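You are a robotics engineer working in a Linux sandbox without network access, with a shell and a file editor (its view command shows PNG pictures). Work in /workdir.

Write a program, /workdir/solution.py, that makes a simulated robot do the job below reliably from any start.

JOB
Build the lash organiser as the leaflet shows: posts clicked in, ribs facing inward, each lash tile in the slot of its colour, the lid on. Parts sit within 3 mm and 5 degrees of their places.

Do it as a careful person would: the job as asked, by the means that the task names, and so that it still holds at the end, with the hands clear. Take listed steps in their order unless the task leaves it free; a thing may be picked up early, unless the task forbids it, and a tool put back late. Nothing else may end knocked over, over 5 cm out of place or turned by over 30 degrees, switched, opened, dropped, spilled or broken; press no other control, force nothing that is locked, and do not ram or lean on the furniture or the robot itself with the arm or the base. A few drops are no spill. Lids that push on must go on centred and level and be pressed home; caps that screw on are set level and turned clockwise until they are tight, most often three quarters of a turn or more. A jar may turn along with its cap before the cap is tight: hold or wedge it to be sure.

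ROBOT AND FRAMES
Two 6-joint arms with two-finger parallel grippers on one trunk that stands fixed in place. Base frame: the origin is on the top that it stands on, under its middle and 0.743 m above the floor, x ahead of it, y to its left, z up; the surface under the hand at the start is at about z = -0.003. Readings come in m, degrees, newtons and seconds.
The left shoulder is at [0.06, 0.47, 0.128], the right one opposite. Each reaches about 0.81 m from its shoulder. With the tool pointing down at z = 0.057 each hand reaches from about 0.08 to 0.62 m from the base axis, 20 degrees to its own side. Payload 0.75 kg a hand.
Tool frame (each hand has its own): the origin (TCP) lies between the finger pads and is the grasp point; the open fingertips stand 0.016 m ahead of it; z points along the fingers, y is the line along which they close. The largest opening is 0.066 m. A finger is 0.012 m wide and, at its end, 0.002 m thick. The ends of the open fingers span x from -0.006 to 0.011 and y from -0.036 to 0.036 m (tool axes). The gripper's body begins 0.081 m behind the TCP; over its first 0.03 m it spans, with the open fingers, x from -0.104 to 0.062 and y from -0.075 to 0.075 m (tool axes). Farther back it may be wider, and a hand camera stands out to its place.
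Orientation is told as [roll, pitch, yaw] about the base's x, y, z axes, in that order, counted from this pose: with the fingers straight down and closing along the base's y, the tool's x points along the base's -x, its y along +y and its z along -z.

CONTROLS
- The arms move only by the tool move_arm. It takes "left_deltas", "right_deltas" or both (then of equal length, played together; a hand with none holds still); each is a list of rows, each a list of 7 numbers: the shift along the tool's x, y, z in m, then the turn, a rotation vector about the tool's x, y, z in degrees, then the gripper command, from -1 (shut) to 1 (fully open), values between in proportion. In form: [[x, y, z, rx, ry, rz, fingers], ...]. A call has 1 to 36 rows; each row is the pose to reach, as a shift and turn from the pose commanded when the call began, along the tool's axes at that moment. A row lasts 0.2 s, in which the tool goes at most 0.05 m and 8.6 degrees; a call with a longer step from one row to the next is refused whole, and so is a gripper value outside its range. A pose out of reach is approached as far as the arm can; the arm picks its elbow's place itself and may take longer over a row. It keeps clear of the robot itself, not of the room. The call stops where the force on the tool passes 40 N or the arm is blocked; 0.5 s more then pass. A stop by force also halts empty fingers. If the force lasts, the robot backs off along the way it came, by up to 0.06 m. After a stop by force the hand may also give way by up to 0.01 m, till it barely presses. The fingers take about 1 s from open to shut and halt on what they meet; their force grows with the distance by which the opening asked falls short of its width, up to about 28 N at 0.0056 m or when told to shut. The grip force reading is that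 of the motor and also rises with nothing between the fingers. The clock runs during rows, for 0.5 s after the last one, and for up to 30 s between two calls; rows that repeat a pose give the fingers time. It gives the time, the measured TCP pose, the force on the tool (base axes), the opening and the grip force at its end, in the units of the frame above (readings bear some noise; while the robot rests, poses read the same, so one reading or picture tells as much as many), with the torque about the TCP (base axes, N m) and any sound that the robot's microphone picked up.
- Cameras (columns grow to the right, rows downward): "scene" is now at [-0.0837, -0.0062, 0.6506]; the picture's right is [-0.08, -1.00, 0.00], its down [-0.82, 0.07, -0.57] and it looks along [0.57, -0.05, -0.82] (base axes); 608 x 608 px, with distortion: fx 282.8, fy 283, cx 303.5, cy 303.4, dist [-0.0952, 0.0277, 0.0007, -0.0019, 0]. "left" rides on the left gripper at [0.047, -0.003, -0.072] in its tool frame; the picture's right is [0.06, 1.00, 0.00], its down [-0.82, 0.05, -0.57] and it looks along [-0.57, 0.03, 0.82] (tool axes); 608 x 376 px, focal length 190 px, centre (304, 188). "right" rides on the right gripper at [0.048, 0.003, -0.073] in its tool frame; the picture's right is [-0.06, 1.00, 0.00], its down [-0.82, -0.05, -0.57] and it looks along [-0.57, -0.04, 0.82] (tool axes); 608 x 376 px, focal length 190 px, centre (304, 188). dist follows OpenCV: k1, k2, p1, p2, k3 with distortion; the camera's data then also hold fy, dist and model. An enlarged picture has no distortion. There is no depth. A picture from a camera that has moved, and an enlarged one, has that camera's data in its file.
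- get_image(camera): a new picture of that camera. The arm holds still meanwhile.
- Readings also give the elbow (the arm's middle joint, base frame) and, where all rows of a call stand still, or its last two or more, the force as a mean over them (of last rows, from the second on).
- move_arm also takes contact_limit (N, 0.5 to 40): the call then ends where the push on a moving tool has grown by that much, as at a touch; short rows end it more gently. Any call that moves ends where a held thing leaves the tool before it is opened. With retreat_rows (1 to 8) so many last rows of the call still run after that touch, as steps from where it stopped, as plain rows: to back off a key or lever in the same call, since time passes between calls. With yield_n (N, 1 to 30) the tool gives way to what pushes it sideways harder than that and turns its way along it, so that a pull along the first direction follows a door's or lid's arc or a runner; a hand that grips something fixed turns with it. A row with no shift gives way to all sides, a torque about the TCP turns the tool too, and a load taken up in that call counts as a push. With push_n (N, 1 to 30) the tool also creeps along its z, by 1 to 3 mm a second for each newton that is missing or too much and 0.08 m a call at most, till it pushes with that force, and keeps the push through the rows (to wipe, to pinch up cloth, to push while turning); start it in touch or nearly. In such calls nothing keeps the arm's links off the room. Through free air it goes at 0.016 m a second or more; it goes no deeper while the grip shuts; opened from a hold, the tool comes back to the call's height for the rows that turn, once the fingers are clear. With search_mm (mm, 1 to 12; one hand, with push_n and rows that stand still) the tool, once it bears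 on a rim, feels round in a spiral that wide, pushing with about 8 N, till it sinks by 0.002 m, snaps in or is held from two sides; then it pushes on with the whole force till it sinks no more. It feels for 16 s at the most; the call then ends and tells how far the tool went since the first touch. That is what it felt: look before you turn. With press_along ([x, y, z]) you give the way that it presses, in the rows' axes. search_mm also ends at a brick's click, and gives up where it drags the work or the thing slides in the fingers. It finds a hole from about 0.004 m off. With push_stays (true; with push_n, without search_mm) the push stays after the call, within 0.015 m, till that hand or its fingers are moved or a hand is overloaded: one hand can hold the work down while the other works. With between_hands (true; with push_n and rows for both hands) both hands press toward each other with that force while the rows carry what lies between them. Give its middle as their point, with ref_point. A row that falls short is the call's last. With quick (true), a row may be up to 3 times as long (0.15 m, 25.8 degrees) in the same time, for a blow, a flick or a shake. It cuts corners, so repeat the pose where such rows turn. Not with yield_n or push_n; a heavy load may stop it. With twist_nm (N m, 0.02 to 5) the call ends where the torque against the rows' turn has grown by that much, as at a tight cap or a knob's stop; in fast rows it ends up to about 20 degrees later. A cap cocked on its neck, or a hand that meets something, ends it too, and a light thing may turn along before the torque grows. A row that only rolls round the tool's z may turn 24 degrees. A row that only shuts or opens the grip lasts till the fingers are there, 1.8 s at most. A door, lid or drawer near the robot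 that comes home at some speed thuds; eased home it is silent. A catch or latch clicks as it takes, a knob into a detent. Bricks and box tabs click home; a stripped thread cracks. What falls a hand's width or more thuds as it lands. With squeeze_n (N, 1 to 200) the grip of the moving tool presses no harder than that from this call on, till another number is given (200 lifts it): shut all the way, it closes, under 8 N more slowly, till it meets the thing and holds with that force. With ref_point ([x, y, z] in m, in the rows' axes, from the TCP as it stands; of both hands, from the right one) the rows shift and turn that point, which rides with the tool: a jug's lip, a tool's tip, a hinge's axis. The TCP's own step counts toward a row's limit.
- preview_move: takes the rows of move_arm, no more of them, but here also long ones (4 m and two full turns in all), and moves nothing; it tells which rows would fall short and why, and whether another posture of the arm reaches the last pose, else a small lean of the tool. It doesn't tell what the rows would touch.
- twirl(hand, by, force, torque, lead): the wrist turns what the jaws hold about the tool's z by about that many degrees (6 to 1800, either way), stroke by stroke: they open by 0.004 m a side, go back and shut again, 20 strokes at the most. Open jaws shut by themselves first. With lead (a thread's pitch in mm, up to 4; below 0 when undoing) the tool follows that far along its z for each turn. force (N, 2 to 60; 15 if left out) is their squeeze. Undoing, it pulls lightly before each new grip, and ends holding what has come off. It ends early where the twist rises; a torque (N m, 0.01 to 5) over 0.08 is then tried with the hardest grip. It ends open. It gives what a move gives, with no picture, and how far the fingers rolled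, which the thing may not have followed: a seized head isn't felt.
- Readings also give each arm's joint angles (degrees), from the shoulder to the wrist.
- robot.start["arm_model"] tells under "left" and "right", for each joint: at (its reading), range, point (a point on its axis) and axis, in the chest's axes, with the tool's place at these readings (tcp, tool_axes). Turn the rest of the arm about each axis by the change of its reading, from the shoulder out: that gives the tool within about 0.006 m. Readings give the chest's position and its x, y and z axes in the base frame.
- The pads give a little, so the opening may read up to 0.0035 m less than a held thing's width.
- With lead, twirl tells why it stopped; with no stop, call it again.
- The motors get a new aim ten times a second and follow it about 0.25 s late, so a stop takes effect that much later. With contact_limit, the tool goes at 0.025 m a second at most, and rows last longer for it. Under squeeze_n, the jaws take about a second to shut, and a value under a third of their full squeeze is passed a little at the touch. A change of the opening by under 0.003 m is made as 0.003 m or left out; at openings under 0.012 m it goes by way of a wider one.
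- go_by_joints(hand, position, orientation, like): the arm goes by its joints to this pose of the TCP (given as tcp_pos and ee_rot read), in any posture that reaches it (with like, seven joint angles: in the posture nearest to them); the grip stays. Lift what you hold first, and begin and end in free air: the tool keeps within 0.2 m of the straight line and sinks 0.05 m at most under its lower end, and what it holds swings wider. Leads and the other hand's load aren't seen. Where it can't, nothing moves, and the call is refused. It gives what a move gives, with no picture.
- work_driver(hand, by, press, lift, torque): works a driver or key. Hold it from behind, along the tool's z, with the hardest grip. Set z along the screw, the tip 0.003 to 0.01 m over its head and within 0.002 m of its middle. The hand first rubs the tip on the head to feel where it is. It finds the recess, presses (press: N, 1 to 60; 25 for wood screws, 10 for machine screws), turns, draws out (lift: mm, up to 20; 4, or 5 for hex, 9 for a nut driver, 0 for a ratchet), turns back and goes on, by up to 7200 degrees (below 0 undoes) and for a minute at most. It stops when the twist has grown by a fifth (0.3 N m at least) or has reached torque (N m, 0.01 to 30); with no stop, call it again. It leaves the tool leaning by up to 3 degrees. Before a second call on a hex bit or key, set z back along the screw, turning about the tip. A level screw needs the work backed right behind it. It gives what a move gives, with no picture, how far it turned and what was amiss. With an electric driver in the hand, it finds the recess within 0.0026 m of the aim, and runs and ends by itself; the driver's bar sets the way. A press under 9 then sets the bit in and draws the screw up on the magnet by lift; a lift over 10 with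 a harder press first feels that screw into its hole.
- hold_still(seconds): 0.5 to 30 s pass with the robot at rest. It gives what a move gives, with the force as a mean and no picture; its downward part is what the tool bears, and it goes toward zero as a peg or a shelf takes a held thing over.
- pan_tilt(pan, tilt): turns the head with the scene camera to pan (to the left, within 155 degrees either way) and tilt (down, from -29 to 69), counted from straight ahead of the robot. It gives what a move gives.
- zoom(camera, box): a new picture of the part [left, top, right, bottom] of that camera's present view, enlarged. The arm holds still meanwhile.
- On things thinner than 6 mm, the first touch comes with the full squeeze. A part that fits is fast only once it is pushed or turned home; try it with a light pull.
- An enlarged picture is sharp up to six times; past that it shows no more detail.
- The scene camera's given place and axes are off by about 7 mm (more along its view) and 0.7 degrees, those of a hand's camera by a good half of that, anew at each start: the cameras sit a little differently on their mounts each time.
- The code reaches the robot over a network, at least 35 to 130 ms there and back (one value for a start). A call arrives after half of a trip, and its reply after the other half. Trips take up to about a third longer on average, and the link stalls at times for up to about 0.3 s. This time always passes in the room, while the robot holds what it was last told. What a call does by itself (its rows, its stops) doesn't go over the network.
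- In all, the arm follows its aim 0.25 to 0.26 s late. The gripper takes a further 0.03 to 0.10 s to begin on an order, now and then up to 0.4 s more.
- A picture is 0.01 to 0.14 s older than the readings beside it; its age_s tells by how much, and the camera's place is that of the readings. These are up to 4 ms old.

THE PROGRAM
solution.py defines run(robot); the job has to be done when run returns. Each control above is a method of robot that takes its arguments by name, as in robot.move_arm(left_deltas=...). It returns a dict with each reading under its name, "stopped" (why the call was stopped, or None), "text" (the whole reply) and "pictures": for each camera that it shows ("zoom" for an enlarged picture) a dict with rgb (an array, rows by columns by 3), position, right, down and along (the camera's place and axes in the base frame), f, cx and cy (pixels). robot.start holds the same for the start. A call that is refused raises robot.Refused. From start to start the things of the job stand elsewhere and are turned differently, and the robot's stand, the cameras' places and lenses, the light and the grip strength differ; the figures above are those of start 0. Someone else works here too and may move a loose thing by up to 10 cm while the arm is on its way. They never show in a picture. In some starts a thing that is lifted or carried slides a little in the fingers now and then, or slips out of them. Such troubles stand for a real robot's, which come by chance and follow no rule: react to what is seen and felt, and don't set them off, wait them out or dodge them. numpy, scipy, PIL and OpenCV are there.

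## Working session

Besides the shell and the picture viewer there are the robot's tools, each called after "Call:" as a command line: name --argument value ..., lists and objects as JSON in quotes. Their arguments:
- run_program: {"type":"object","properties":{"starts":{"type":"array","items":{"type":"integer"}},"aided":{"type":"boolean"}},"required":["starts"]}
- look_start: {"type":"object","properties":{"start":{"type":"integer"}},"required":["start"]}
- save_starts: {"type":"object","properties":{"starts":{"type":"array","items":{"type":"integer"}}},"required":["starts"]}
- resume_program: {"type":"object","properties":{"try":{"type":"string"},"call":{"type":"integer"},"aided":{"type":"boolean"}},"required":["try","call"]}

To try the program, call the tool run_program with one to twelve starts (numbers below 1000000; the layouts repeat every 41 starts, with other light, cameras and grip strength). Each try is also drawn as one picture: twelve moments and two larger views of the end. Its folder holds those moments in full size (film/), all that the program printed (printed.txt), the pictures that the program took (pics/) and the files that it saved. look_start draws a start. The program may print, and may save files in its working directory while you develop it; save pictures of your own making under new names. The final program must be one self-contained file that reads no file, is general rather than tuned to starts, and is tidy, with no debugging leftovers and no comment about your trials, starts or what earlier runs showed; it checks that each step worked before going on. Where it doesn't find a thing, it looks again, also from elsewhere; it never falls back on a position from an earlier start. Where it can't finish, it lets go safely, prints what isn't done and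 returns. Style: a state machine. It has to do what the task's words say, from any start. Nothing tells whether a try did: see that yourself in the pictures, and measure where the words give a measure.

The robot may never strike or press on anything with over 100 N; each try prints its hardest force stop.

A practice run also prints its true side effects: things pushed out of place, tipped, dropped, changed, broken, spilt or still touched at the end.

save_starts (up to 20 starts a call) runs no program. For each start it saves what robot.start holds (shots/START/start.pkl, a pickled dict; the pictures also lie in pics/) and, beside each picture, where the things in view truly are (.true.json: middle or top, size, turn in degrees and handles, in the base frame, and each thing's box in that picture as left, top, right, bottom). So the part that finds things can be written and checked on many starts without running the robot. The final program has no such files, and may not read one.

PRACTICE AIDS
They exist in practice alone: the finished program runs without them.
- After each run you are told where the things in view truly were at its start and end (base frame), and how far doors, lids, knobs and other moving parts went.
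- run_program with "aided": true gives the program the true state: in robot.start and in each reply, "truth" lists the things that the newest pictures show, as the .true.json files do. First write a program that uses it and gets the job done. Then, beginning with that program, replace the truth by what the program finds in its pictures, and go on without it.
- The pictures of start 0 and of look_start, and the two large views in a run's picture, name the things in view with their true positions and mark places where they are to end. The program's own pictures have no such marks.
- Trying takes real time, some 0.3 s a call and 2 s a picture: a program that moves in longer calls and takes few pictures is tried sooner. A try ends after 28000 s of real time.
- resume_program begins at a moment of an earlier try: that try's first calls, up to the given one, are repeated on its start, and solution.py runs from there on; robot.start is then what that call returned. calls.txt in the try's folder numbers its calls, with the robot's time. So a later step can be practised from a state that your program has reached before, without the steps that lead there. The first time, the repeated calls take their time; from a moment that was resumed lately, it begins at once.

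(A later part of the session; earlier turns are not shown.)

```bash
cd /workdir && cat src/70_job.py; cat exp/dev.py exp/joints.py exp/offline.py mont.py; ls runs runs/009_start3 | head -80
```

```text
# ---------------------------------------------------------------- the state machine

class Job:
    """Each state is a method that does one step, checks it and returns the next state."""

    def __init__(self, robot):
        self.robot, self.bench = robot, Bench(robot)
        self.belief = self.bench.belief
        self.arm = self.part = self.seat = self.grip = self.opening = self.way = None
        self.setbacks = self.attempts = self.drags = 0

    def run(self, state=None):
        state = state or self.begin
        while state is not None:
            try:
                state = self.step(state)
            except (Setback, self.robot.Refused) as trouble:
                print(f"{state.__name__}: {trouble}")
                state = None

    def step(self, state):
        return state()

    # Places for a hand that has nothing to do.

    def stand_aside(self, arm):
        arm.travel(shift(0.3, 0.58 * arm.side, 0.23) @ DOWNWARD)

    def watch(self, arm):
        """Holds the hand's camera so that it sees the foot between the open fingers."""
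        foot = self.bench.foot.world[:3, 3]
        place = np.array([0.34, foot[1] + 0.31 * arm.side, 0.18])
        arm.asked = arm.WIDEST
        arm.travel(shift(*place) @ turn(z=np.arctan2(*(foot - place)[1::-1])) @ DOWNWARD @ turn(y=-8 * DEG))

    # Getting to know the bench.

    def begin(self):
        for arm in self.bench.arms.values():
            arm.anchor()
        return self.survey

    def survey(self):
        bench = self.bench
        for arm in bench.arms.values():
            self.stand_aside(arm)
        for name in bench.trays:
            bench.find_tray(name)
        bench.find_foot()
        for name in bench.trays:
            bench.take_stock(name)
        bench.find_loose("post", bench.LEFT)
        return self.calibrate

    def calibrate(self):
        bench = self.bench
        for arm in bench.arms.values():
            target = (bench.foot.world[:3, 3] + bench.trays[arm.name].world[:3, 3]) / 2
            bearing = np.arctan2(*(target - arm.shoulder)[1::-1])
            seen = 0
            for distance, yaw, tilt, opening in ((0.36, 0, 5, 66), (0.42, 90, 20, 24), (0.42, -90, 15, 66)):
                arm.asked = opening * MM
                arm.travel(shift(*arm.shoulder[:2], 0.19) @ turn(z=bearing) @ shift(distance)
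                           @ turn(z=yaw * DEG * arm.side) @ DOWNWARD @ turn(y=tilt * DEG))
                tips = apply(arm.tool.world, region_points((span(0.02), span(0.045))))
                views = [bench.view(arm.name), bench.view(arm.name, tips)]
                bench.learn_mount(arm, views)
                seen += bench.confirm(views[:1], starts=500) and bench.confirm(views)
            self.stand_aside(arm)
            if seen < 2:
                raise Setback(f"the {arm.name} camera does not recognise the bench")
        return self.choose

    # Deciding what comes next.

    def choose(self):
        bench = self.bench
        seats = [seat for seat in bench.seats if seat.part is None]
        if not seats:
            return None
        foot = bench.foot.world
        if stretch(bench, *foot[:2, 3], yaw_of(foot)) > 0.555 + 0.004 * self.drags:
            return self.drag
        parts = bench.loose(seats[0].name)
        if not parts:
            raise Setback("missing")
        arm = self.arm = bench.arms[parts[0].kind.hand]
        seat = self.seat = max((seat for seat in seats if seat.name == seats[0].name),
                               key=lambda seat: norm((foot @ seat.T)[:3, 3] - arm.shoulder))
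        plans = [(*plan_pick(bench, arm, part, part.kind.grips, lambda grip: best_way(bench, arm, part, seat, grip)[0]),
                  part) for part in parts]
        cost, self.grip, self.opening, self.part = min(plans, key=lambda plan: plan[0] + 3 * plan[3].failures)
        if cost > 12:
            raise Setback("no grip")
        return self.pick

    def drag(self):
        """Pulls the foot by a socket towards where both arms reach all its seats."""
        bench, foot = self.bench, self.bench.foot
        self.drags += 1
        arm, corner, stroke = plan_drag(bench)
        self.arm = arm
        socket = np.r_[corner, 0] * MM
        grip = min((grip for grip, _ in grips([(*corner, 6.5)], {0: 0}, 4)),
                   key=lambda grip: max(abs(arm.angles(T @ grip)[5]) for T in stroke)
                   - 100 * min(bench.clearance(T @ grip, 0, foot) for T in (stroke[0], stroke[-1])))
        self.stand_aside(bench.other(arm))
        arm.asked = 29 * MM
        arm.travel(raised(foot.world @ grip, 60 * MM))
        arm.line(raised(foot.world @ grip, 25 * MM))
        self.belief.doubt(foot, spread([2, 2, 0], [0, 0, 1]))
        if not bench.confirm([bench.view(arm.name)], foot):
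            raise Setback("the foot is not where it was")
        self.close_on(arm, foot.world @ grip, 17 * MM)
        for _ in range(8):
            start, hand = foot.world, arm.tool.world
            arm.follow([arm.solve(T @ inverse(start) @ hand) for T in stroke[1:6]], learn=False)
            moved = apply(arm.tool.world, PADS)[:2]
            guess = shift(*moved, foot.T[2, 3]) @ turn(z=yaw_of(stroke[:6][-1])) @ shift(*-socket)
            self.belief.place(foot, guess, bench.table, about(socket, spread([4, 4, 0.2], [0.1, 0.1, 5])))
            views = [bench.view("scene", apply(foot.world, FOOT.outline)), bench.view(arm.name)]
            if not bench.confirm(views, foot, starts=300) or arm.opening < 14 * MM:
                break
            if stretch(bench, *foot.T[:2, 3], yaw_of(foot.T)) < 0.542:
                break
            *holding, stroke = plan_drag(bench, (arm, corner))
            if holding != [arm, corner]:
                break
        arm.follow([arm.q] * 2)
        arm.grip(29 * MM)
        arm.rise(50 * MM)
        self.stand_aside(arm)
        bench.find_foot()
        return self.choose

    # Taking a part.

    def close_on(self, arm, T, thickness):
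        """Lowers the open fingers to the pose and shuts them on something that thick."""
        arm.line(raised(T, 22 * MM))
        arm.dip(arm.poise(T, PADS, 5 * MM, 0.8 * MM), PADS)
        arm.grip(0)
        if not thickness - 3.6 * MM < arm.opening < thickness + 3 * MM:
            raise Setback("the fingers did not get hold")

    def pick(self):
        bench, arm, part = self.bench, self.arm, self.part
        self.watch(bench.other(arm))
        arm.asked = 45 * MM
        arm.travel(raised(part.world @ self.grip, part.kind.lift - 10 * MM))
        self.belief.doubt(part, spread(1, 1))
        if not bench.confirm([bench.view(arm.name)], part, starts=200):
            raise Setback(f"the {part.name} is not where it was")
        arm.grip(self.opening)
        self.close_on(arm, part.world @ self.grip, part.kind.thickness)
        self.take_up(arm, part)
        arm.rise(part.kind.lift)
        self.attempts = 0
        return self.carry

    def take_up(self, arm, part):
        """Notes that the part now lies flat between the pads."""
        miss = untwist(shift(*-PADS) @ inverse(arm.tool.world) @ part.world @ self.grip @ shift(*PADS))
        held = shift(*PADS) @ twist(miss * [1, 0, 1, 0, 1, 0]) @ shift(*-PADS) @ inverse(self.grip)
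        self.belief.place(part, held, arm.tool, spread(0, 0))
        arm.held = part
        self.allow_slip(1, 1)

    def allow_slip(self, mm, degrees):
        pads = adjoint(inverse(self.part.T) @ shift(*PADS))
        self.belief.doubt(self.part, pads @ spread([mm, 0.2, mm], [0.7, degrees, 0.7]) @ pads.T)

    def see_held(self):
        """Looks at the held part and the foot from all three cameras."""
        bench, arm, part = self.bench, self.arm, self.part
        if arm.opening < min(part.kind.thickness - 3.6 * MM, 4 * MM):
            raise Setback(f"the {part.name} has slipped out")
        points = np.vstack([apply(T, part.shape.outline) for T in (part.world, bench.foot.world @ self.way)])
        views = [bench.view(arm.name, points if part.name == "post" else None), bench.view("scene", points),
                 bench.view(bench.other(arm).name, points)]
        for mm, degrees in ((1.5, 2), (6, 10)):
            self.allow_slip(mm, degrees)
            self.belief.doubt(bench.foot, spread([mm / 2, mm / 2, 0], [0, 0, degrees / 6]))
            if bench.confirm(views, part, bench.foot, starts=300):
                return
        raise Setback(f"the {part.name} or the foot is not where it should be")

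    # Putting it in.

    def tool_for(self, height):
        """The tool's pose that has the held part that high over its seat."""
        return raised(self.bench.foot.world @ self.way, height) @ inverse(self.part.T)

    def carry(self):
        arm, part = self.arm, self.part
        self.way = best_way(self.bench, arm, part, self.seat, self.grip)[1]
        arm.travel(self.tool_for(hover_height(part.kind) + 15 * MM))
        self.see_held()
        return self.insert

    def insert(self):
        arm, part, kind = self.arm, self.part, self.part.kind
        tip = apply(part.T, (0, 0, kind.tip))
        self.attempts += 1
        arm.line(self.tool_for(hover_height(kind) - 5 * MM))
        arm.dip(arm.poise(self.tool_for(kind.entry - 1 * MM), tip, 4 * MM, 0.35 * MM) + 6 * MM, tip)
        if self.seat.miss(part, self.bench.foot)[2] < kind.entry - 4 * MM:
            if kind.entry > 10 * MM:
                arm.line(self.tool_for(0), 4 * MM, learn=False)
            arm.press(tip, 30 if part.name == "post" else 8)
        self.see_held()
        miss = self.seat.miss(part, self.bench.foot)
        if norm(miss[:3]) < 2 * MM and norm(miss[3:]) < 3 * DEG:
            return self.release
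        if self.attempts > 4:
            raise Setback(f"the {part.name} does not go in")
        arm.rise(hover_height(kind) - miss[2])
        self.see_held()
        return self.insert

    def release(self):
        arm, part = self.arm, self.part
        arm.grip(part.kind.thickness + 8 * MM)
        arm.held, self.seat.part = None, part
        self.belief.place(part, self.way, self.bench.foot, spread(0.5, 0.6))
        arm.rise(45 * MM)
        return self.choose


def run(robot):
    Job(robot).run()
import glob,json,pickle,sys,time,os
for _f in sorted(glob.glob('/workdir/src/*.py')): exec(compile(open(_f).read(),_f,'exec'))
np.set_printoptions(precision=2,suppress=True,linewidth=200)
def loadpic(f):
    p=json.load(open(f[:-4]+'.json')); p={k:(np.array(v) if isinstance(v,list) else v) for k,v in p.items()}
    p['rgb']=cv2.imread(f)[...,::-1].copy(); return p
def campose(p):
    u,_,vt=np.linalg.svd(np.c_[p['right'],p['down'],p['along']]); return pose(u@vt,p['position'])
def greyof(rgb):
    a=rgb.reshape(-1,3)[::7].astype(float); mx,mn=a.max(1),a.min(1)
    k=(mx-mn<0.35*mx)&(mx>95)&(mx<250)
    g=np.median(a[k],0) if k.sum()>50 else np.array([170.,160,150])
    return g.mean()*(g/g.mean())**0.7
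def draw(fit,k=0,sc=1):
    e=fit.edges[k]; im=np.clip(e.view.colour*170,0,255).astype(np.uint8)[...,::-1].copy()
    im=cv2.resize(im,None,fx=sc,fy=sc,interpolation=cv2.INTER_CUBIC)
    o=sum(len(x.pixels) for x in fit.edges[:k]); ok=(fit.agreement[o:]>0.05)&(abs(fit.miss[o:])<1.5)
    for i,(b,j) in enumerate(zip(e.owner,e.index)):
        B=e.bodies[b]; p=(e.view.project(apply(B.world,B.shape.points[j]))+0.5)*sc-0.5
        cv2.circle(im,tuple(np.rint(np.clip(p,-999,9999)*8).astype(int)),7,(0,255,0) if ok[i] else (255,0,255),-1,cv2.LINE_AA,3)
    return im
def sheet(ims,cols,name='a'):
    W=max(i.shape[1] for i in ims); rows=[]
    for r in range(0,len(ims),cols):
        row=np.zeros((max(i.shape[0] for i in ims[r:r+cols]),W*cols,3),np.uint8)
        for k,i in enumerate(ims[r:r+cols]): row[:i.shape[0],k*W:k*W+i.shape[1]]=i
        rows.append(row)
    cv2.imwrite(f'/workdir/v/{name}.jpg',np.vstack(rows),[1,90])
def runlog(d):
    """list of (call,args,reply,picture or None,last reading)"""
    log=pickle.load(open(d+'/log.pkl','rb')); fs=[f for f in sorted(glob.glob(d+'/pics/*.png')) if '/000_' not in f]; out=[]; last=None
    for n,k,r in log:
        if 'time' in r: last=r
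        out.append((n,k,r,fs.pop(0) if r['pictures'] else None,last))
    return out
def dimstep(fits,build,D,names,sig=1.5):
    """Gauss-Newton step on dimensions D[names]; build(D) -> {body name: solids}"""
    V=lambda D:{k:np.vstack([np.array(c,float) for _,c in s])*MM for k,s in build(D).items()}
    V0=V(D); dV=[]
    for n in names:
        V1=V({**D,n:D[n]+0.01}); dV.append({k:(V1[k]-V0[k])/0.01 for k in V0})
    H=np.eye(len(names))/sig**2; g=np.zeros(len(names))
    for fit in fits:
        K=[]
        for e in fit.edges:
            k=np.zeros((len(e.owner),len(names)))
            for b in set(e.owner):
                B=e.bodies[b]; m=e.owner==b
                if B.name not in V0: continue
                push=np.c_[e.across,-np.sum(e.across*e.local[:,:2],1)/e.local[:,2]]*e.view.f/e.local[:,2:]
                push=(push@e.view.camera.world[:3,:3].T@B.world[:3,:3])[m]
                en=B.shape.ends[B.shape.edge[e.index[m]]]; t=B.shape.share[e.index[m]][:,None]
                for j,d in enumerate(dV): k[m,j]=np.sum(push*(d[B.name][en[:,0]]*(1-t)+d[B.name][en[:,1]]*t),1)
            K.append(k)
        K=np.vstack(K); w=fit.agreement/1.5**2; J=fit.slopes
        A=(K.T*w)@J; H+=(K.T*w)@K-A@fit.posterior@A.T; g+=(K.T*w)@fit.miss
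    C=np.linalg.inv(H); s=C@g
    for n,x in zip(names,s): D[n]=round(D[n]+x,3)
    print(' '.join(f'{n}={D[n]:.2f}({np.sqrt(C[i,i]):.2f})' for i,n in enumerate(names)))
def tcp(r,h): return pose(Rotation.from_euler('xyz',r[h+'_ee_rot'],degrees=True).as_matrix(),r[h+'_tcp_pos'])@DOWNWARD
Rot=Rotation
def truth(s): return json.load(open(f'/workdir/shots/{s}/pics/000_scene.true.json'))['things']
# joints.py run hand from to
exec(open('/workdir/exp/dev.py').read())
def jointlog(d,h):
    class R: start=pickle.load(open(d+'/start.pkl','rb'))
    A=Arm(R,h,Belief()); out=[]; C=None
    for i,(n,k,r) in enumerate(pickle.load(open(d+'/log.pkl','rb')),1):
        if n=='go_by_joints' and k['hand']==h: C=tcp({h+'_ee_rot':k['orientation'],h+'_tcp_pos':k['position']},h); qp=A.angles(tcp(r,h)); cp=A.angles(C)
        if n=='move_arm' and h+'_deltas' in k and C is not None:
            x=k[h+'_deltas'][-1]; C=C@twist(np.r_[x[:3],np.radians(x[3:6])]); q=A.angles(tcp(r,h))
            if r['stopped']: C=tcp(r,h)
            c=A.angles(C); out.append((i,len(k[h+'_deltas']),(q-qp)/DEG,(c-cp)/DEG,(q-c-A.sag(q))/DEG,r,q)); qp,cp=q,c
    return out
if __name__=='__main__' and len(sys.argv)>3:
    for i,n,dq,dc,e,r,q in jointlog(sys.argv[1],sys.argv[2]):
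        if int(sys.argv[3])<=i<=int(sys.argv[4]): print(i,n,r['time'],'dq',dq,'lag',e,r[sys.argv[2]+'_force'])
# survey test with zooms cut from a full scene picture
exec(open('/workdir/exp/dev.py').read()); OPT={}
exec(open('/workdir/exp/wrap.py').read())
os.makedirs('/tmp/o',exist_ok=True); os.chdir('/tmp/o')
for f in glob.glob('*.jpg'): os.remove(f)
class Fake:
    Refused=KeyError
    def __init__(s,n):
        s.start=pickle.load(open(f'/workdir/shots/{n}/start.pkl','rb')); s.p=loadpic(f'/workdir/runs/008_start{n}/pics/003_scene.png')
    def zoom(s,camera,box):
        p=s.p; k=608/(box[2]-box[0]); K=np.array([[p['f'],0,p['cx']-.5],[0,p['fy'],p['cy']-.5],[0,0,1]]); q={**p,'f':p['f']*k,'cx':(p['cx']-box[0])*k,'cy':(p['cy']-box[1])*k}
        m=cv2.initUndistortRectifyMap(K,p['dist'],None,np.array([[q['f'],0,q['cx']-.5],[0,q['f'],q['cy']-.5],[0,0,1]]),(608,608),cv2.CV_32FC1)
        q['rgb']=cv2.remap(p['rgb'],*m,cv2.INTER_CUBIC); return {'pictures':{'zoom':q},'text':''}
Arm.travel=lambda *a:None
DEV['out']=sys.stdout
for n in map(int,sys.argv[1:]):
    DEV['robot']=LogRobot(Fake(n)); j=DEV['job']=Job(DEV['robot']); t=time.time()
    try: j.survey()
    except Setback as e: print(e)
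    print(time.time()-t,[(x.name,x.world[:3,3].round(3).tolist()) for x in j.bench.things() if 'tile' not in x.name and 'panel' not in x.name],len(j.bench.things()))
    t=time.time(); a,c,st=plan_drag(j.bench); print(a.name,c,len(st),st[0][:2,3],yaw_of(st[0])/DEG,st[-1][:2,3],yaw_of(st[-1])/DEG,time.time()-t)
    j.bench.foot.T=inverse(j.bench.table.T)@st[-1]; t=time.time()
    try: print(j.choose().__name__,time.time()-t)
    except Setback as e: print(e)
import sys,cv2,numpy as np,os
# usage: mont.py out cols scale files...
out,cols,sc=sys.argv[1],int(sys.argv[2]),float(sys.argv[3])
ims=[]
for f in sys.argv[4:]:
    im=cv2.imread(f); im=cv2.resize(im,None,fx=sc,fy=sc,interpolation=cv2.INTER_AREA if sc<1 else cv2.INTER_CUBIC)
    cv2.putText(im,os.path.basename(f)[:-4],(3,14),0,0.45,(0,255,255),1); ims.append(im)
H=max(i.shape[0] for i in ims);W=max(i.shape[1] for i in ims)
rows=[]
for r in range(0,len(ims),cols):
    h=max(i.shape[0] for i in ims[r:r+cols])
    row=np.zeros((h,W*cols,3),np.uint8)
    for k,i in enumerate(ims[r:r+cols]): row[:i.shape[0],k*W:k*W+i.shape[1]]=i
    rows.append(row)
cv2.imwrite('/workdir/v/'+out+'.jpg',np.vstack(rows),[1,92])
runs:
002_start0
003_start0
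004_start0
005_start0
006_start0
007_start0
008_start0
008_start1
008_start12
008_start15
008_start18
008_start3
008_start6
008_start8
009_start0
009_start3

runs/009_start3:
calls.txt
dev.txt
film
film.png
fit_0005_ok.jpg
fit_0006_ok.jpg
fit_0008_ok.jpg
fit_0009_ok.jpg
fit_0010_ok.jpg
fit_0014_ok.jpg
fit_0017_no.jpg
fit_0017_ok.jpg
fit_0020_ok.jpg
fit_0024_ok.jpg
fit_0027_ok.jpg
fit_0030_ok.jpg
fit_0034_ok.jpg
fit_0042_ok.jpg
fit_0045_ok.jpg
fit_0052_ok.jpg
fit_0056_ok.jpg
fit_0068_ok.jpg
fit_0081_ok.jpg
fit_0085_ok.jpg
fit_0091_ok.jpg
fit_0095_ok.jpg
fit_0119_ok.jpg
fit_0124_ok.jpg
fit_0136_ok.jpg
fit_0157_ok.jpg
log.pkl
pics
printed.txt
solution.py
start.pkl
state_0031.pkl
state_0052.pkl
state_0121.pkl
state_0159.pkl
```

```bash
cd /workdir && cat runs/009_start3/dev.txt | cut -c1-220
```

```text
[0] begin 
[2] survey 
[5]   fit ok sup 0.75 sur 1.1 n 745 
[6]   fit ok sup 0.64 sur 1.2 n 539 
[8]   fit ok sup 0.91 sur 1.9 n 511 foot:0.94/490
[9]   fit ok sup 0.74 sur 5.1 n 2359 
[10]   fit ok sup 0.82 sur 5.2 n 1614 
[11] calibrate 
[14]   fit ok sup 0.77 sur 0.9 n 404 
[14]   fit ok sup 0.85 sur 2.7 n 863 foot:0.71/46
[14]   fit ok sup 0.84 sur 1.9 n 1543 foot:0.82/106 yellow tile:0.41/61
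[17]   fit no sup 0.45 sur 0.9 n 413 :0.24/205
[17]   fit ok sup 0.74 sur 2.4 n 664 foot:0.83/138 panel tray:0.12/84
[17]   fit ok sup 0.73 sur 1.6 n 1227 foot:0.82/138 panel tray:0.11/83
[20]   fit ok sup 0.76 sur 0.8 n 408 
[20]   fit ok sup 0.85 sur 2.1 n 572 foot:0.78/73
[20]   fit ok sup 0.87 sur 1.9 n 992 foot:0.86/153
[24]   fit ok sup 0.77 sur 1.8 n 414 
[24]   fit ok sup 0.76 sur 3.5 n 506 foot:0.68/138
[24]   fit ok sup 0.78 sur 2.0 n 827 foot:0.83/348
[27]   fit ok sup 0.64 sur 1.5 n 409 :0.37/201
[27]   fit ok sup 0.78 sur 1.7 n 288 foot:0.70/145
[27]   fit ok sup 0.74 sur 1.6 n 758 foot:0.82/281
[30]   fit ok sup 0.83 sur 0.5 n 412 
[30]   fit ok sup 0.71 sur 1.0 n 694 foot:0.54/127 panel tray:0.42/166
[30]   fit ok sup 0.72 sur 1.7 n 1158 foot:0.72/302 panel tray:0.40/333
[31] choose done 0 foot [275.45 -66.75   5.56] -27.0 t=76 cpu=8
[31] drag 
[34]   fit ok sup 0.89 sur 0.5 n 96 foot:0.84/55
[36]   poise calls 1 above 7.6 
[37]   dip  F [-3.7 -5.8  1.5]
[39]   grip 16.9 
[42]   fit ok sup 0.92 sur 3.1 n 569 foot:0.92/472
[45]   fit ok sup 0.83 sur 2.4 n 573 foot:0.85/473
[52]   fit ok sup 0.91 sur 1.2 n 492 foot:0.91/492
[52] choose done 0 foot [262.24 -43.95   5.9 ] -12.5 t=117 cpu=9
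[52] pick post at [164.77 322.06   4.16] axis [0.01 0.01 1.  ] pads [ 0.  0. 42.] tilt -52 open 30 q [ -96.    2.  142.   36.   78. -155.]
[56]   fit ok sup 0.66 sur 2.4 n 567 *post:0.86/68 white tile:0.33/52
[59]   poise calls 1 above 3.4 [ 0.08 -1.37  4.04]
[60]   dip [-0.22  1.19  0.2 ] F [0.8 3.6 1.2]
[62]   grip 17.2 [-0.12  1.91 -0.68]
[63] carry 
[68]   fit ok sup 0.70 sur 4.9 n 2170 foot:0.87/550 *post:0.91/365 tile tray:0.43/428
[68]   seen [-0.17 -0.3  44.45 -0.65  0.61 -0.43] inhand [-1.71  0.   -2.41  0.97  0.19 -0.71] open 16.9
[68] insert 
[77]   poise calls 8 above 5.2 [ 0.55 -0.43 13.06  0.09 -0.62  0.06]
[78]   dip [ 0.4   0.87  6.89  0.6  -0.32  0.06] F [-2.7  4.2  3.4]
[81]   fit ok sup 0.76 sur 3.1 n 1853 foot:0.93/516 *post:0.90/346
[81]   seen [ 0.06  0.64  6.36  0.46 -0.41  0.31] inhand [-1.55  0.09 -2.75  0.76  0.05 -0.83] open 16.9
[85]   fit ok sup 0.78 sur 2.6 n 2211 foot:0.83/651 *post:0.92/378
[85]   seen [-0.9   1.38 19.31  0.66 -0.38 -0.03] inhand [-1.58  0.06 -2.92  0.94  0.11 -0.71] open 16.9
[85] insert 
[87]   poise calls 1 above 6.2 [ 0.58 -0.49 14.05 -0.15 -0.47 -0.12]
[88]   dip [-0.3   0.49  5.66  0.27 -0.11 -0.2 ] F [-3.9  3.5  2.7]
[91]   fit ok sup 0.78 sur 2.0 n 1853 foot:0.93/511 *post:0.91/349
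[91]   seen [-0.38  0.22  4.89  0.28 -0.19 -0.08] inhand [-1.53  0.06 -2.79  0.76  0.04 -0.66] open 16.9
[95]   fit ok sup 0.80 sur 1.9 n 2177 foot:0.84/650 *post:0.95/359
[95]   seen [ 0.13 -0.05 18.53 -0.23 -0.62 -0.04] inhand [-1.6   0.07 -2.73  0.35 -0.77 -0.29] open 16.9
[95] insert 
[109]   poise calls 13 above 5.2 [ 1.3  -0.17 12.91 -0.43 -0.12  0.11]
[110]   dip [-0.36  0.2   2.41 -0.03  0.69  0.09] F [-6.4  7.1  2.9]
[114] SOUND heard: snap
[116]   press False calls 6 [-0.11  0.09  0.19  0.08  0.32 -0.15] F [[-6.4, 7.1, 2.9], [-2.7, 2.4, 7.4], [1.8, -3.9, 15.7], [-0.3, -0.1, 20.0], [1.2, -3.3, 22.7], [2.2, -4.3, 26.1], [-0.6, -1.6, -1.7]]
[119]   fit ok sup 0.78 sur 1.5 n 1636 foot:0.94/403 *post:0.88/335
[119]   seen [ 0.03 -0.06  0.01 -0.1   0.07  0.14] inhand [-1.76  0.07 -2.84 -0.01 -1.05 -0.23] open 16.9
[119] release 
[121] choose done 1 foot [262.31 -43.75   6.41] -12.4 t=251 cpu=15
[121] pick post at [ 27.57 232.02  -2.67] axis [0.88 0.48 0.02] pads [ 0.  0. 42.] tilt -52 open 23 q [-53.  -1. 152. -51.  50. -42.]
[124]   fit ok sup 0.48 sur 2.5 n 303 tile tray:0.08/98 *post:0.92/45
[127]   poise calls 1 above 2.4 [ 0.66 -1.57  2.77]
[128]   dip [-1.01  0.73 -1.39] F [-1.3  2.9  0.4]
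[130]   grip 16.9 [-1.24  0.73 -1.37]
[131] carry 
[136]   fit ok sup 0.82 sur 3.7 n 1838 foot:0.82/370 *post:0.81/289
[136]   seen [-1.68  2.58 37.12  0.24  1.56  0.51] inhand [ 0.54 -0.02 -2.41 -0.31  1.18 -0.08] open 16.9
[136] insert 
[147]   poise calls 10 above 5.3 [ 0.57  1.39 13.43  0.56 -0.2   0.05]
[148]   dip [-0.18  0.12  3.65 -0.32  0.01  0.03] F [-4.1  3.3  2.3]
[151] SOUND heard: snap
[154]   press False calls 6 [-0.93  0.33 -0.17 -0.02  0.61  0.02] F [[-4.1, 3.3, 2.3], [-2.3, 0.9, 7.6], [-3.4, 1.6, 10.8], [2.0, -1.4, 17.8], [2.7, -2.2, 23.4], [0.2, -1.2, 25.6], [4.5, -5.0, -1.5]]
[157]   fit ok sup 0.82 sur 2.0 n 1639 foot:0.81/325 *post:0.84/242
[157]   seen [ 0.16  0.04  0.13 -0.21 -0.44  0.32] inhand [-0.16  0.08 -2.89 -0.48 -0.02 -0.35] open 16.9
[157] release 
[159] choose done 2 foot [262.15 -43.61   6.29] -12.4 t=338 cpu=17
```

View /workdir/runs/009_start3/film.png

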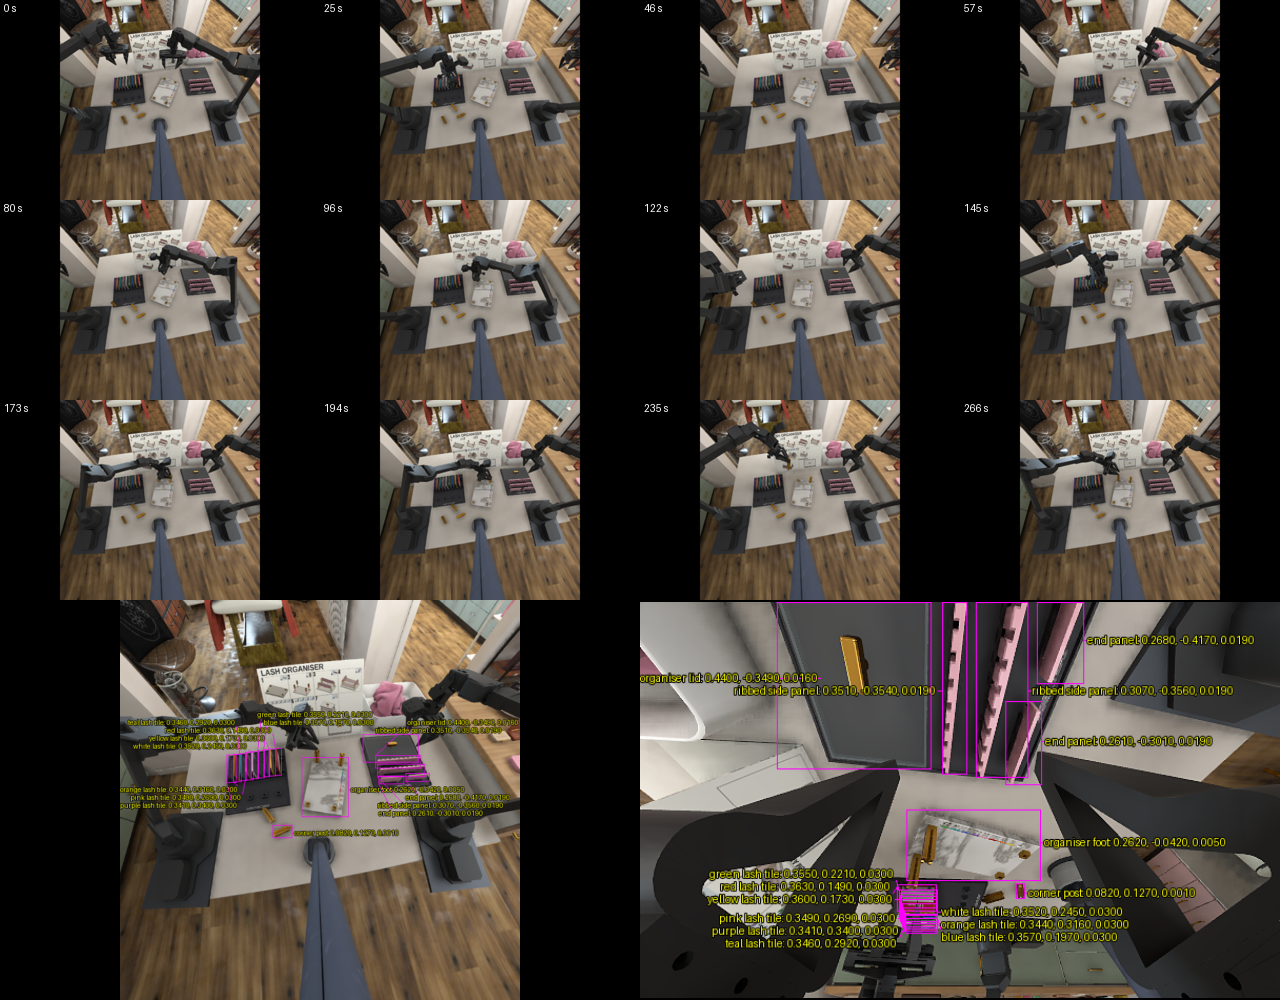

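View /workdir/runs/009_start3/fit_0136_ok.jpg

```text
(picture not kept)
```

```bash
cd /workdir && python3 exp/joints.py runs/009_start3 left 50 160
```

```text
54 36 122.0 dq [-113.12   -5.23    6.71   39.69   28.32 -135.74] lag [ 0.29  0.51 -0.3  -0.09 -0.32  0.39] [1.7, -5.4, 2.5]
55 15 125.6 dq [ -9.6   16.73  27.13  -3.8  -31.66 -38.59] lag [ 0.03 -0.13 -0.37  0.2   0.34  0.48] [0.1, -1.6, 3.5]
57 5 127.5 dq [-0.01  0.1   0.01 -0.04  0.05 -0.08] lag [-0.03  0.01 -0.07 -0.11  0.15  0.19] [-0.5, -1.7, -1.1]
58 5 129.2 dq [ 1.41  3.84  0.47  0.25 -3.42 -2.44] lag [-0.28 -0.29 -0.02 -0.16  0.15 -0.04] [-0.3, -1.6, 4.2]
59 5 130.8 dq [-0.06  2.34  0.89  0.66 -4.3  -3.03] lag [-0.07 -0.16 -0.18 -0.06  0.26  0.12] [-0.9, -1.0, 3.4]
60 3 132.1 dq [-0.04  1.56  0.03 -0.14 -0.    0.01] lag [-0.04 -0.39  0.11 -0.13  0.01 -0.06] [0.8, 3.6, 1.2]
61 5 133.7 dq [ 0.09  0.46 -0.06 -0.07  0.07 -0.05] lag [ 0.09  0.56  0.01 -0.05  0.09 -0.11] [0.1, -2.1, 0.8]
62 5 135.3 dq [0. 0. 0. 0. 0. 0.] lag [ 0.    0.1   0.08  0.01  0.01 -0.06] [0.5, -0.5, 0.2]
63 8 137.6 dq [-0.04 -9.28 -2.97 -0.88 10.09  7.07] lag [ 0.01  0.71  0.52  0.17 -0.07 -0.52] [1.1, 0.1, -6.7]
64 36 145.5 dq [ 29.45  11.01 -55.51 -52.28  -7.97 151.12] lag [-0.36 -0.52  0.74  0.41  0.13 -0.44] [-4.6, 8.4, -4.0]
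65 22 150.5 dq [ 13.7   36.91 -19.31 -37.88 -31.38  75.46] lag [-0.1  -1.    0.47  0.12  0.19 -0.21] [-8.2, 11.0, 1.0]
69 7 153.8 dq [-0.31  1.53  1.74 -1.94 -2.8   3.91] lag [ 0.29 -0.74 -0.64  0.06  0.35 -0.01] [1.2, 0.3, 2.7]
70 3 155.0 dq [-0.12  0.23  0.39 -0.3  -0.58  0.4 ] lag [-0.11 -0.83 -0.78  0.62  0.41 -0.81] [1.0, -1.0, 3.0]
71 2 156.1 dq [ 0.24 -0.03  0.55 -0.42 -0.22  0.57] lag [-0.14 -0.92 -0.32  0.31  0.24 -0.36] [1.6, -2.4, 3.3]
72 2 157.1 dq [-0.28  0.09 -0.1  -0.1  -0.18  0.07] lag [ 0.15 -0.91  0.45  0.22 -0.13 -0.  ] [-6.5, 9.0, 1.6]
73 1 157.9 dq [-0.02 -0.02 -0.    0.17 -0.12 -0.08] lag [-0.02 -0.07 -0.01 -0.37 -0.03  0.39] [5.2, -5.4, -0.7]
74 1 158.8 dq [ 0.01 -0.    0.09 -0.06 -0.14  0.1 ] lag [ 0.01 -0.06  0.08 -0.58 -0.12  0.58] [1.3, -3.3, -1.8]
75 1 159.6 dq [0. 0. 0. 0. 0. 0.] lag [ 0.   -0.06 -0.   -0.55 -0.24  0.5 ] [3.5, -5.2, -2.4]
76 1 160.4 dq [0. 0. 0. 0. 0. 0.] lag [ 0.   -0.06 -0.   -0.61 -0.26  0.54] [4.5, -5.1, -1.5]
77 1 161.3 dq [-0.01  0.04 -0.1   0.59  0.2  -0.56] lag [-0.01 -0.02 -0.1  -0.08 -0.09  0.03] [0.0, 1.3, -2.1]
78 7 163.3 dq [ 0.03  0.52 -0.03  0.27 -0.01 -0.1 ] lag [ 0.03 -1.2  -0.04  0.21  0.03 -0.11] [-2.7, 4.2, 3.4]
82 3 165.5 dq [-0.01 -1.12 -0.51  1.4   1.01 -1.95] lag [ 0.02  0.57  0.69 -0.42 -0.21  0.6 ] [1.1, -3.0, -5.4]
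86 2 167.7 dq [ 0.23  0.45 -0.18 -1.22  0.07  1.3 ] lag [-0.18 -0.99  0.46  0.29  0.1   0.  ] [-9.3, 10.1, 1.5]
87 3 168.9 dq [-0.12  0.38  0.25 -0.6  -0.53  0.66] lag [ 0.23 -0.94 -0.58  0.58  0.37 -0.51] [1.7, -1.1, 4.1]
88 8 171.2 dq [ 0.01  0.68  0.18 -0.17 -0.14  0.41] lag [ 0.01 -1.23  0.16 -0.17 -0.08  0.41] [-3.9, 3.5, 2.7]
92 4 173.5 dq [-0.06 -0.98 -1.07  2.13  1.18 -2.86] lag [-0.05  0.75  0.35  0.01 -0.23  0.09] [0.5, -0.7, -6.7]
96 2 175.7 dq [ 0.03  0.19 -0.2   0.34  0.41 -0.33] lag [-0.06 -1.22  0.91 -0.23 -0.34  0.71] [-9.4, 11.0, 1.4]
97 3 176.9 dq [ 0.12  0.68 -0.08 -0.96 -0.43  0.9 ] lag [-0.2  -0.89  0.    0.17  0.23 -0.2 ] [-6.5, 7.0, 1.9]
98 1 177.7 dq [ 0.04 -0.01  0.08  0.21  0.03 -0.38] lag [ 0.06 -0.19  0.13  0.22 -0.26  0.09] [0.1, 1.3, -2.7]
99 1 178.6 dq [-0.02 -0.04  0.09 -0.38  0.4   0.34] lag [-0.01 -0.21  0.14  0.25  0.12 -0.35] [-4.7, 5.2, -0.7]
100 1 179.4 dq [ 0.01  0.04 -0.05 -0.17 -0.55  0.24] lag [ 0.02 -0.14  0.    0.16  0.02 -0.26] [5.5, -5.9, -0.4]
101 1 180.2 dq [-0.   -0.03  0.09 -0.04 -0.08  0.19] lag [ 0.01 -0.2   0.14 -0.39 -0.4   0.25] [1.3, -0.8, -1.7]
102 1 181.1 dq [ 0.02  0.04 -0.04 -0.02  0.12  0.03] lag [ 0.03 -0.13  0.01 -0.09 -0.26  0.45] [1.4, -1.4, -1.7]
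103 1 181.9 dq [0. 0. 0. 0. 0. 0.] lag [ 0.01 -0.18  0.05 -0.06 -0.35  0.49] [1.2, -2.4, -0.9]
104 1 182.7 dq [-0.04 -0.03 -0.03  0.11  0.42 -0.45] lag [-0.02 -0.21  0.02  0.06  0.04  0.07] [-2.5, 4.3, -1.1]
105 1 183.5 dq [ 0.03  0.06 -0.11  0.59 -0.02 -0.04] lag [ 0.04 -0.12 -0.06  0.21  0.4  -0.48] [-1.9, 2.6, -1.7]
106 1 184.3 dq [ 0.   -0.04 -0.11  0.13 -0.06 -0.05] lag [ 0.02 -0.22 -0.06  0.8   0.3  -0.47] [-2.6, 5.0, -1.7]
107 1 185.2 dq [-0.01 -0.03  0.09 -0.28 -0.2   0.04] lag [ 0.01 -0.21  0.14  0.52 -0.16  0.01] [4.8, -5.6, -1.4]
108 1 186.0 dq [ 0.01 -0.03  0.09 -0.31 -0.09  0.07] lag [ 0.03 -0.21  0.14  0.36 -0.36 -0.36] [1.8, -0.4, -1.4]
109 1 186.8 dq [ 0.02  0.06 -0.11  0.02  0.15 -0.03] lag [ 0.04 -0.12 -0.06  0.55 -0.19 -0.54] [1.3, -1.3, -0.9]
110 7 188.9 dq [-0.01  1.    0.01 -0.32 -0.01  0.21] lag [ 0.   -0.91  0.06 -0.18  0.01  0.15] [-6.4, 7.1, 2.9]
111 5 190.5 dq [-0.03  0.    0.12  0.06 -0.09  0.32] lag [-0.02 -1.81 -0.81 -1.05 -0.24  0.24] [-2.7, 2.4, 7.4]
112 5 192.2 dq [ 0.02  0.05 -0.08  0.01  0.11  0.05] lag [-0.   -2.57 -1.38 -1.67 -0.22  0.27] [1.8, -3.9, 15.7]
113 5 193.8 dq [-0.01  0.02 -0.03  0.   -0.   -0.01] lag [-0.01 -3.36 -1.9  -2.29 -0.31  0.25] [-0.3, -0.1, 20.0]
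114 5 195.4 dq [-0.08  0.02  0.07  0.1  -0.28 -0.13] lag [-0.09 -4.16 -2.32 -2.82 -0.68  0.1 ] [1.2, -3.3, 22.7]
115 5 197.1 dq [ 0.    0.07 -0.15  0.18  0.13 -0.11] lag [-0.09 -4.76 -2.87 -3.14 -0.62 -0.02] [2.2, -4.3, 26.1]
116 3 198.3 dq [ 0.05  0.01  0.12 -0.36 -0.08  0.42] lag [ 0.06 -0.17  0.17 -0.22 -0.06  0.36] [-0.6, -1.6, -1.7]
120 5 200.9 dq [ 0.01  0.04 -0.1   0.13  0.32 -0.05] lag [ 0.05 -0.16 -0.02  0.12  0.33  0.07] [-5.0, 5.8, -1.2]
121 7 202.9 dq [-0.02 -3.07 -2.97  4.2   3.77 -6.28] lag [-0.    0.72  0.5  -0.29 -0.11  0.62] [1.5, -0.2, -6.7]
122 36 211.3 dq [   0.92  -64.08   50.14   14.62   42.66 -146.58] lag [-0.06  0.91 -0.62 -0.12 -0.06  0.19] [4.3, -4.5, 3.1]
123 16 215.1 dq [  0.13  12.3   37.06  -6.48 -34.93  18.83] lag [ 0.    0.03 -0.61  0.24  0.37 -0.4 ] [0.9, -0.3, 4.7]
125 5 217.1 dq [ 0.04  0.2   0.19 -0.42 -0.23  0.33] lag [ 0.13 -0.16  0.18 -0.12  0.02  0.24] [-0.9, 3.0, 1.3]
126 4 218.5 dq [-0.17  3.19  0.81 -1.95 -3.08  3.08] lag [ 0.36 -0.09 -0.42  0.01  0.56 -0.07] [2.2, 0.2, 3.7]
127 5 220.2 dq [-0.16  3.75  1.18 -3.41 -4.78  5.76] lag [ 0.21 -0.05 -0.34  0.2   0.31 -0.31] [2.8, 0.4, 3.8]
128 3 221.4 dq [ 0.07  1.36  0.05 -0.1  -0.07  0.25] lag [ 0.09 -0.09  0.11 -0.03 -0.01  0.24] [-1.3, 2.9, 0.4]
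129 5 223.0 dq [ 0.03  0.07  0.   -0.07  0.07  0.04] lag [ 0.05  0.06  0.06 -0.01  0.14  0.03] [-2.3, 1.5, -0.2]
130 5 224.7 dq [0. 0. 0. 0. 0. 0.] lag [ 0.02 -0.01  0.06  0.06  0.06 -0.01] [0.1, 1.5, 0.3]
131 8 226.9 dq [ -0.03 -11.7   -3.12   7.21  10.19 -12.53] lag [-0.01  0.68  0.44 -0.27 -0.35  0.61] [-0.3, 0.5, -6.8]
132 36 234.8 dq [  7.23  22.34 -70.99  -3.37  12.91  96.28] lag [-0.15 -0.24  0.32  0.13  0.3  -0.33] [-7.3, 6.8, -3.7]
133 14 238.2 dq [  1.5   21.71   5.52 -14.39 -21.67  51.94] lag [-0.13 -0.38 -1.07  0.51  0.32 -0.62] [1.2, 0.6, 3.9]
137 6 241.0 dq [ 0.23  2.    1.6  -4.4  -1.02  5.49] lag [-0.26 -0.57 -0.91  0.57  0.2  -0.74] [-0.5, -1.7, 3.3]
138 3 242.3 dq [-0.02  0.12  0.75 -1.08 -0.65  1.7 ] lag [-0.02 -0.79 -0.62  0.35  0.01 -0.42] [0.8, -1.3, 2.8]
139 1 243.1 dq [ 0.    0.04 -0.01  0.56  0.22 -0.68] lag [ 0.02  0.02 -0.04  0.19 -0.22 -0.17] [2.4, -1.1, -3.5]
140 1 244.0 dq [-0.02 -0.03  0.09 -0.37  0.2   0.61] lag [-0.01 -0.05  0.07  0.24 -0.08 -0.14] [-1.0, 1.9, -1.5]
141 1 244.9 dq [-0.01  0.   -0.02  0.01 -0.02 -0.26] lag [ 0.01 -0.02 -0.05  0.1   0.39  0.04] [-3.1, 2.5, -1.7]
142 1 245.7 dq [ 0.04  0.01 -0.02 -0.07 -0.3   0.17] lag [ 0.05 -0.01 -0.05 -0.24  0.12 -0.29] [1.3, -0.5, -1.0]
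143 1 246.5 dq [ 0.02  0.04 -0.08  0.05  0.11  0.01] lag [ 0.03  0.02 -0.1   0.1  -0.22 -0.03] [1.0, -0.7, -2.6]
144 1 247.4 dq [-0.01 -0.01  0.02 -0.01 -0.01  0.01] lag [ 0.01 -0.03 -0.    0.05 -0.33  0.34] [0.7, -0.5, -2.3]
145 1 248.2 dq [-0.01 -0.01  0.02 -0.01 -0.01  0.01] lag [ 0.01 -0.03 -0.    0.04 -0.34  0.36] [3.9, -2.7, -2.3]
146 1 249.0 dq [0. 0. 0. 0. 0. 0.] lag [ 0.01 -0.02 -0.02  0.05 -0.34  0.37] [5.1, -4.1, -1.7]
147 1 249.9 dq [0. 0. 0. 0. 0. 0.] lag [ 0.01 -0.02 -0.02  0.05 -0.36  0.39] [2.2, 0.5, -2.4]
148 7 251.9 dq [ 0.09  1.08  0.04 -0.42  0.1   0.42] lag [ 0.11 -0.74  0.01 -0.31  0.06  0.4 ] [-4.1, 3.3, 2.3]
149 5 253.5 dq [-0.08  0.08  0.04  0.26 -0.23  0.05] lag [-0.06 -1.37 -0.85 -0.96  0.12  0.01] [-2.3, 0.9, 7.6]
150 5 255.2 dq [-0.    0.07 -0.18  0.22  0.12 -0.22] lag [-0.06 -2.01 -1.47 -1.4   0.43 -0.22] [-3.4, 1.6, 10.8]
151 5 256.8 dq [-0.02  0.1   0.16 -0.35 -0.24  0.52] lag [-0.08 -2.63 -1.74 -2.41  0.39  0.29] [2.0, -1.4, 17.8]
152 5 258.4 dq [-0.01 -0.01  0.02 -0.01 -0.01  0.01] lag [-0.09 -3.36 -2.15 -3.09  0.58  0.29] [2.7, -2.2, 23.4]
153 5 260.1 dq [-0.05 -0.06  0.08  0.33 -0.19 -0.29] lag [-0.14 -3.94 -2.39 -3.25  0.52 -0.01] [0.2, -1.2, 25.6]
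154 3 261.3 dq [ 0.01  0.01 -0.02  0.01  0.01 -0.01] lag [ 0.02 -0.01 -0.05  0.12 -0.03 -0.03] [4.5, -5.0, -1.5]
158 5 264.3 dq [-0.01  0.03 -0.09  0.22  0.19 -0.19] lag [ 0.03 -0.11 -0.01  0.25  0.11 -0.1 ] [-1.2, 0.9, -2.1]
159 7 266.4 dq [ 0.   -4.2  -2.31  4.19  2.79 -6.99] lag [ 0.01  0.5   0.55 -0.5  -0.47  0.64] [-0.8, 0.0, -5.0]
```

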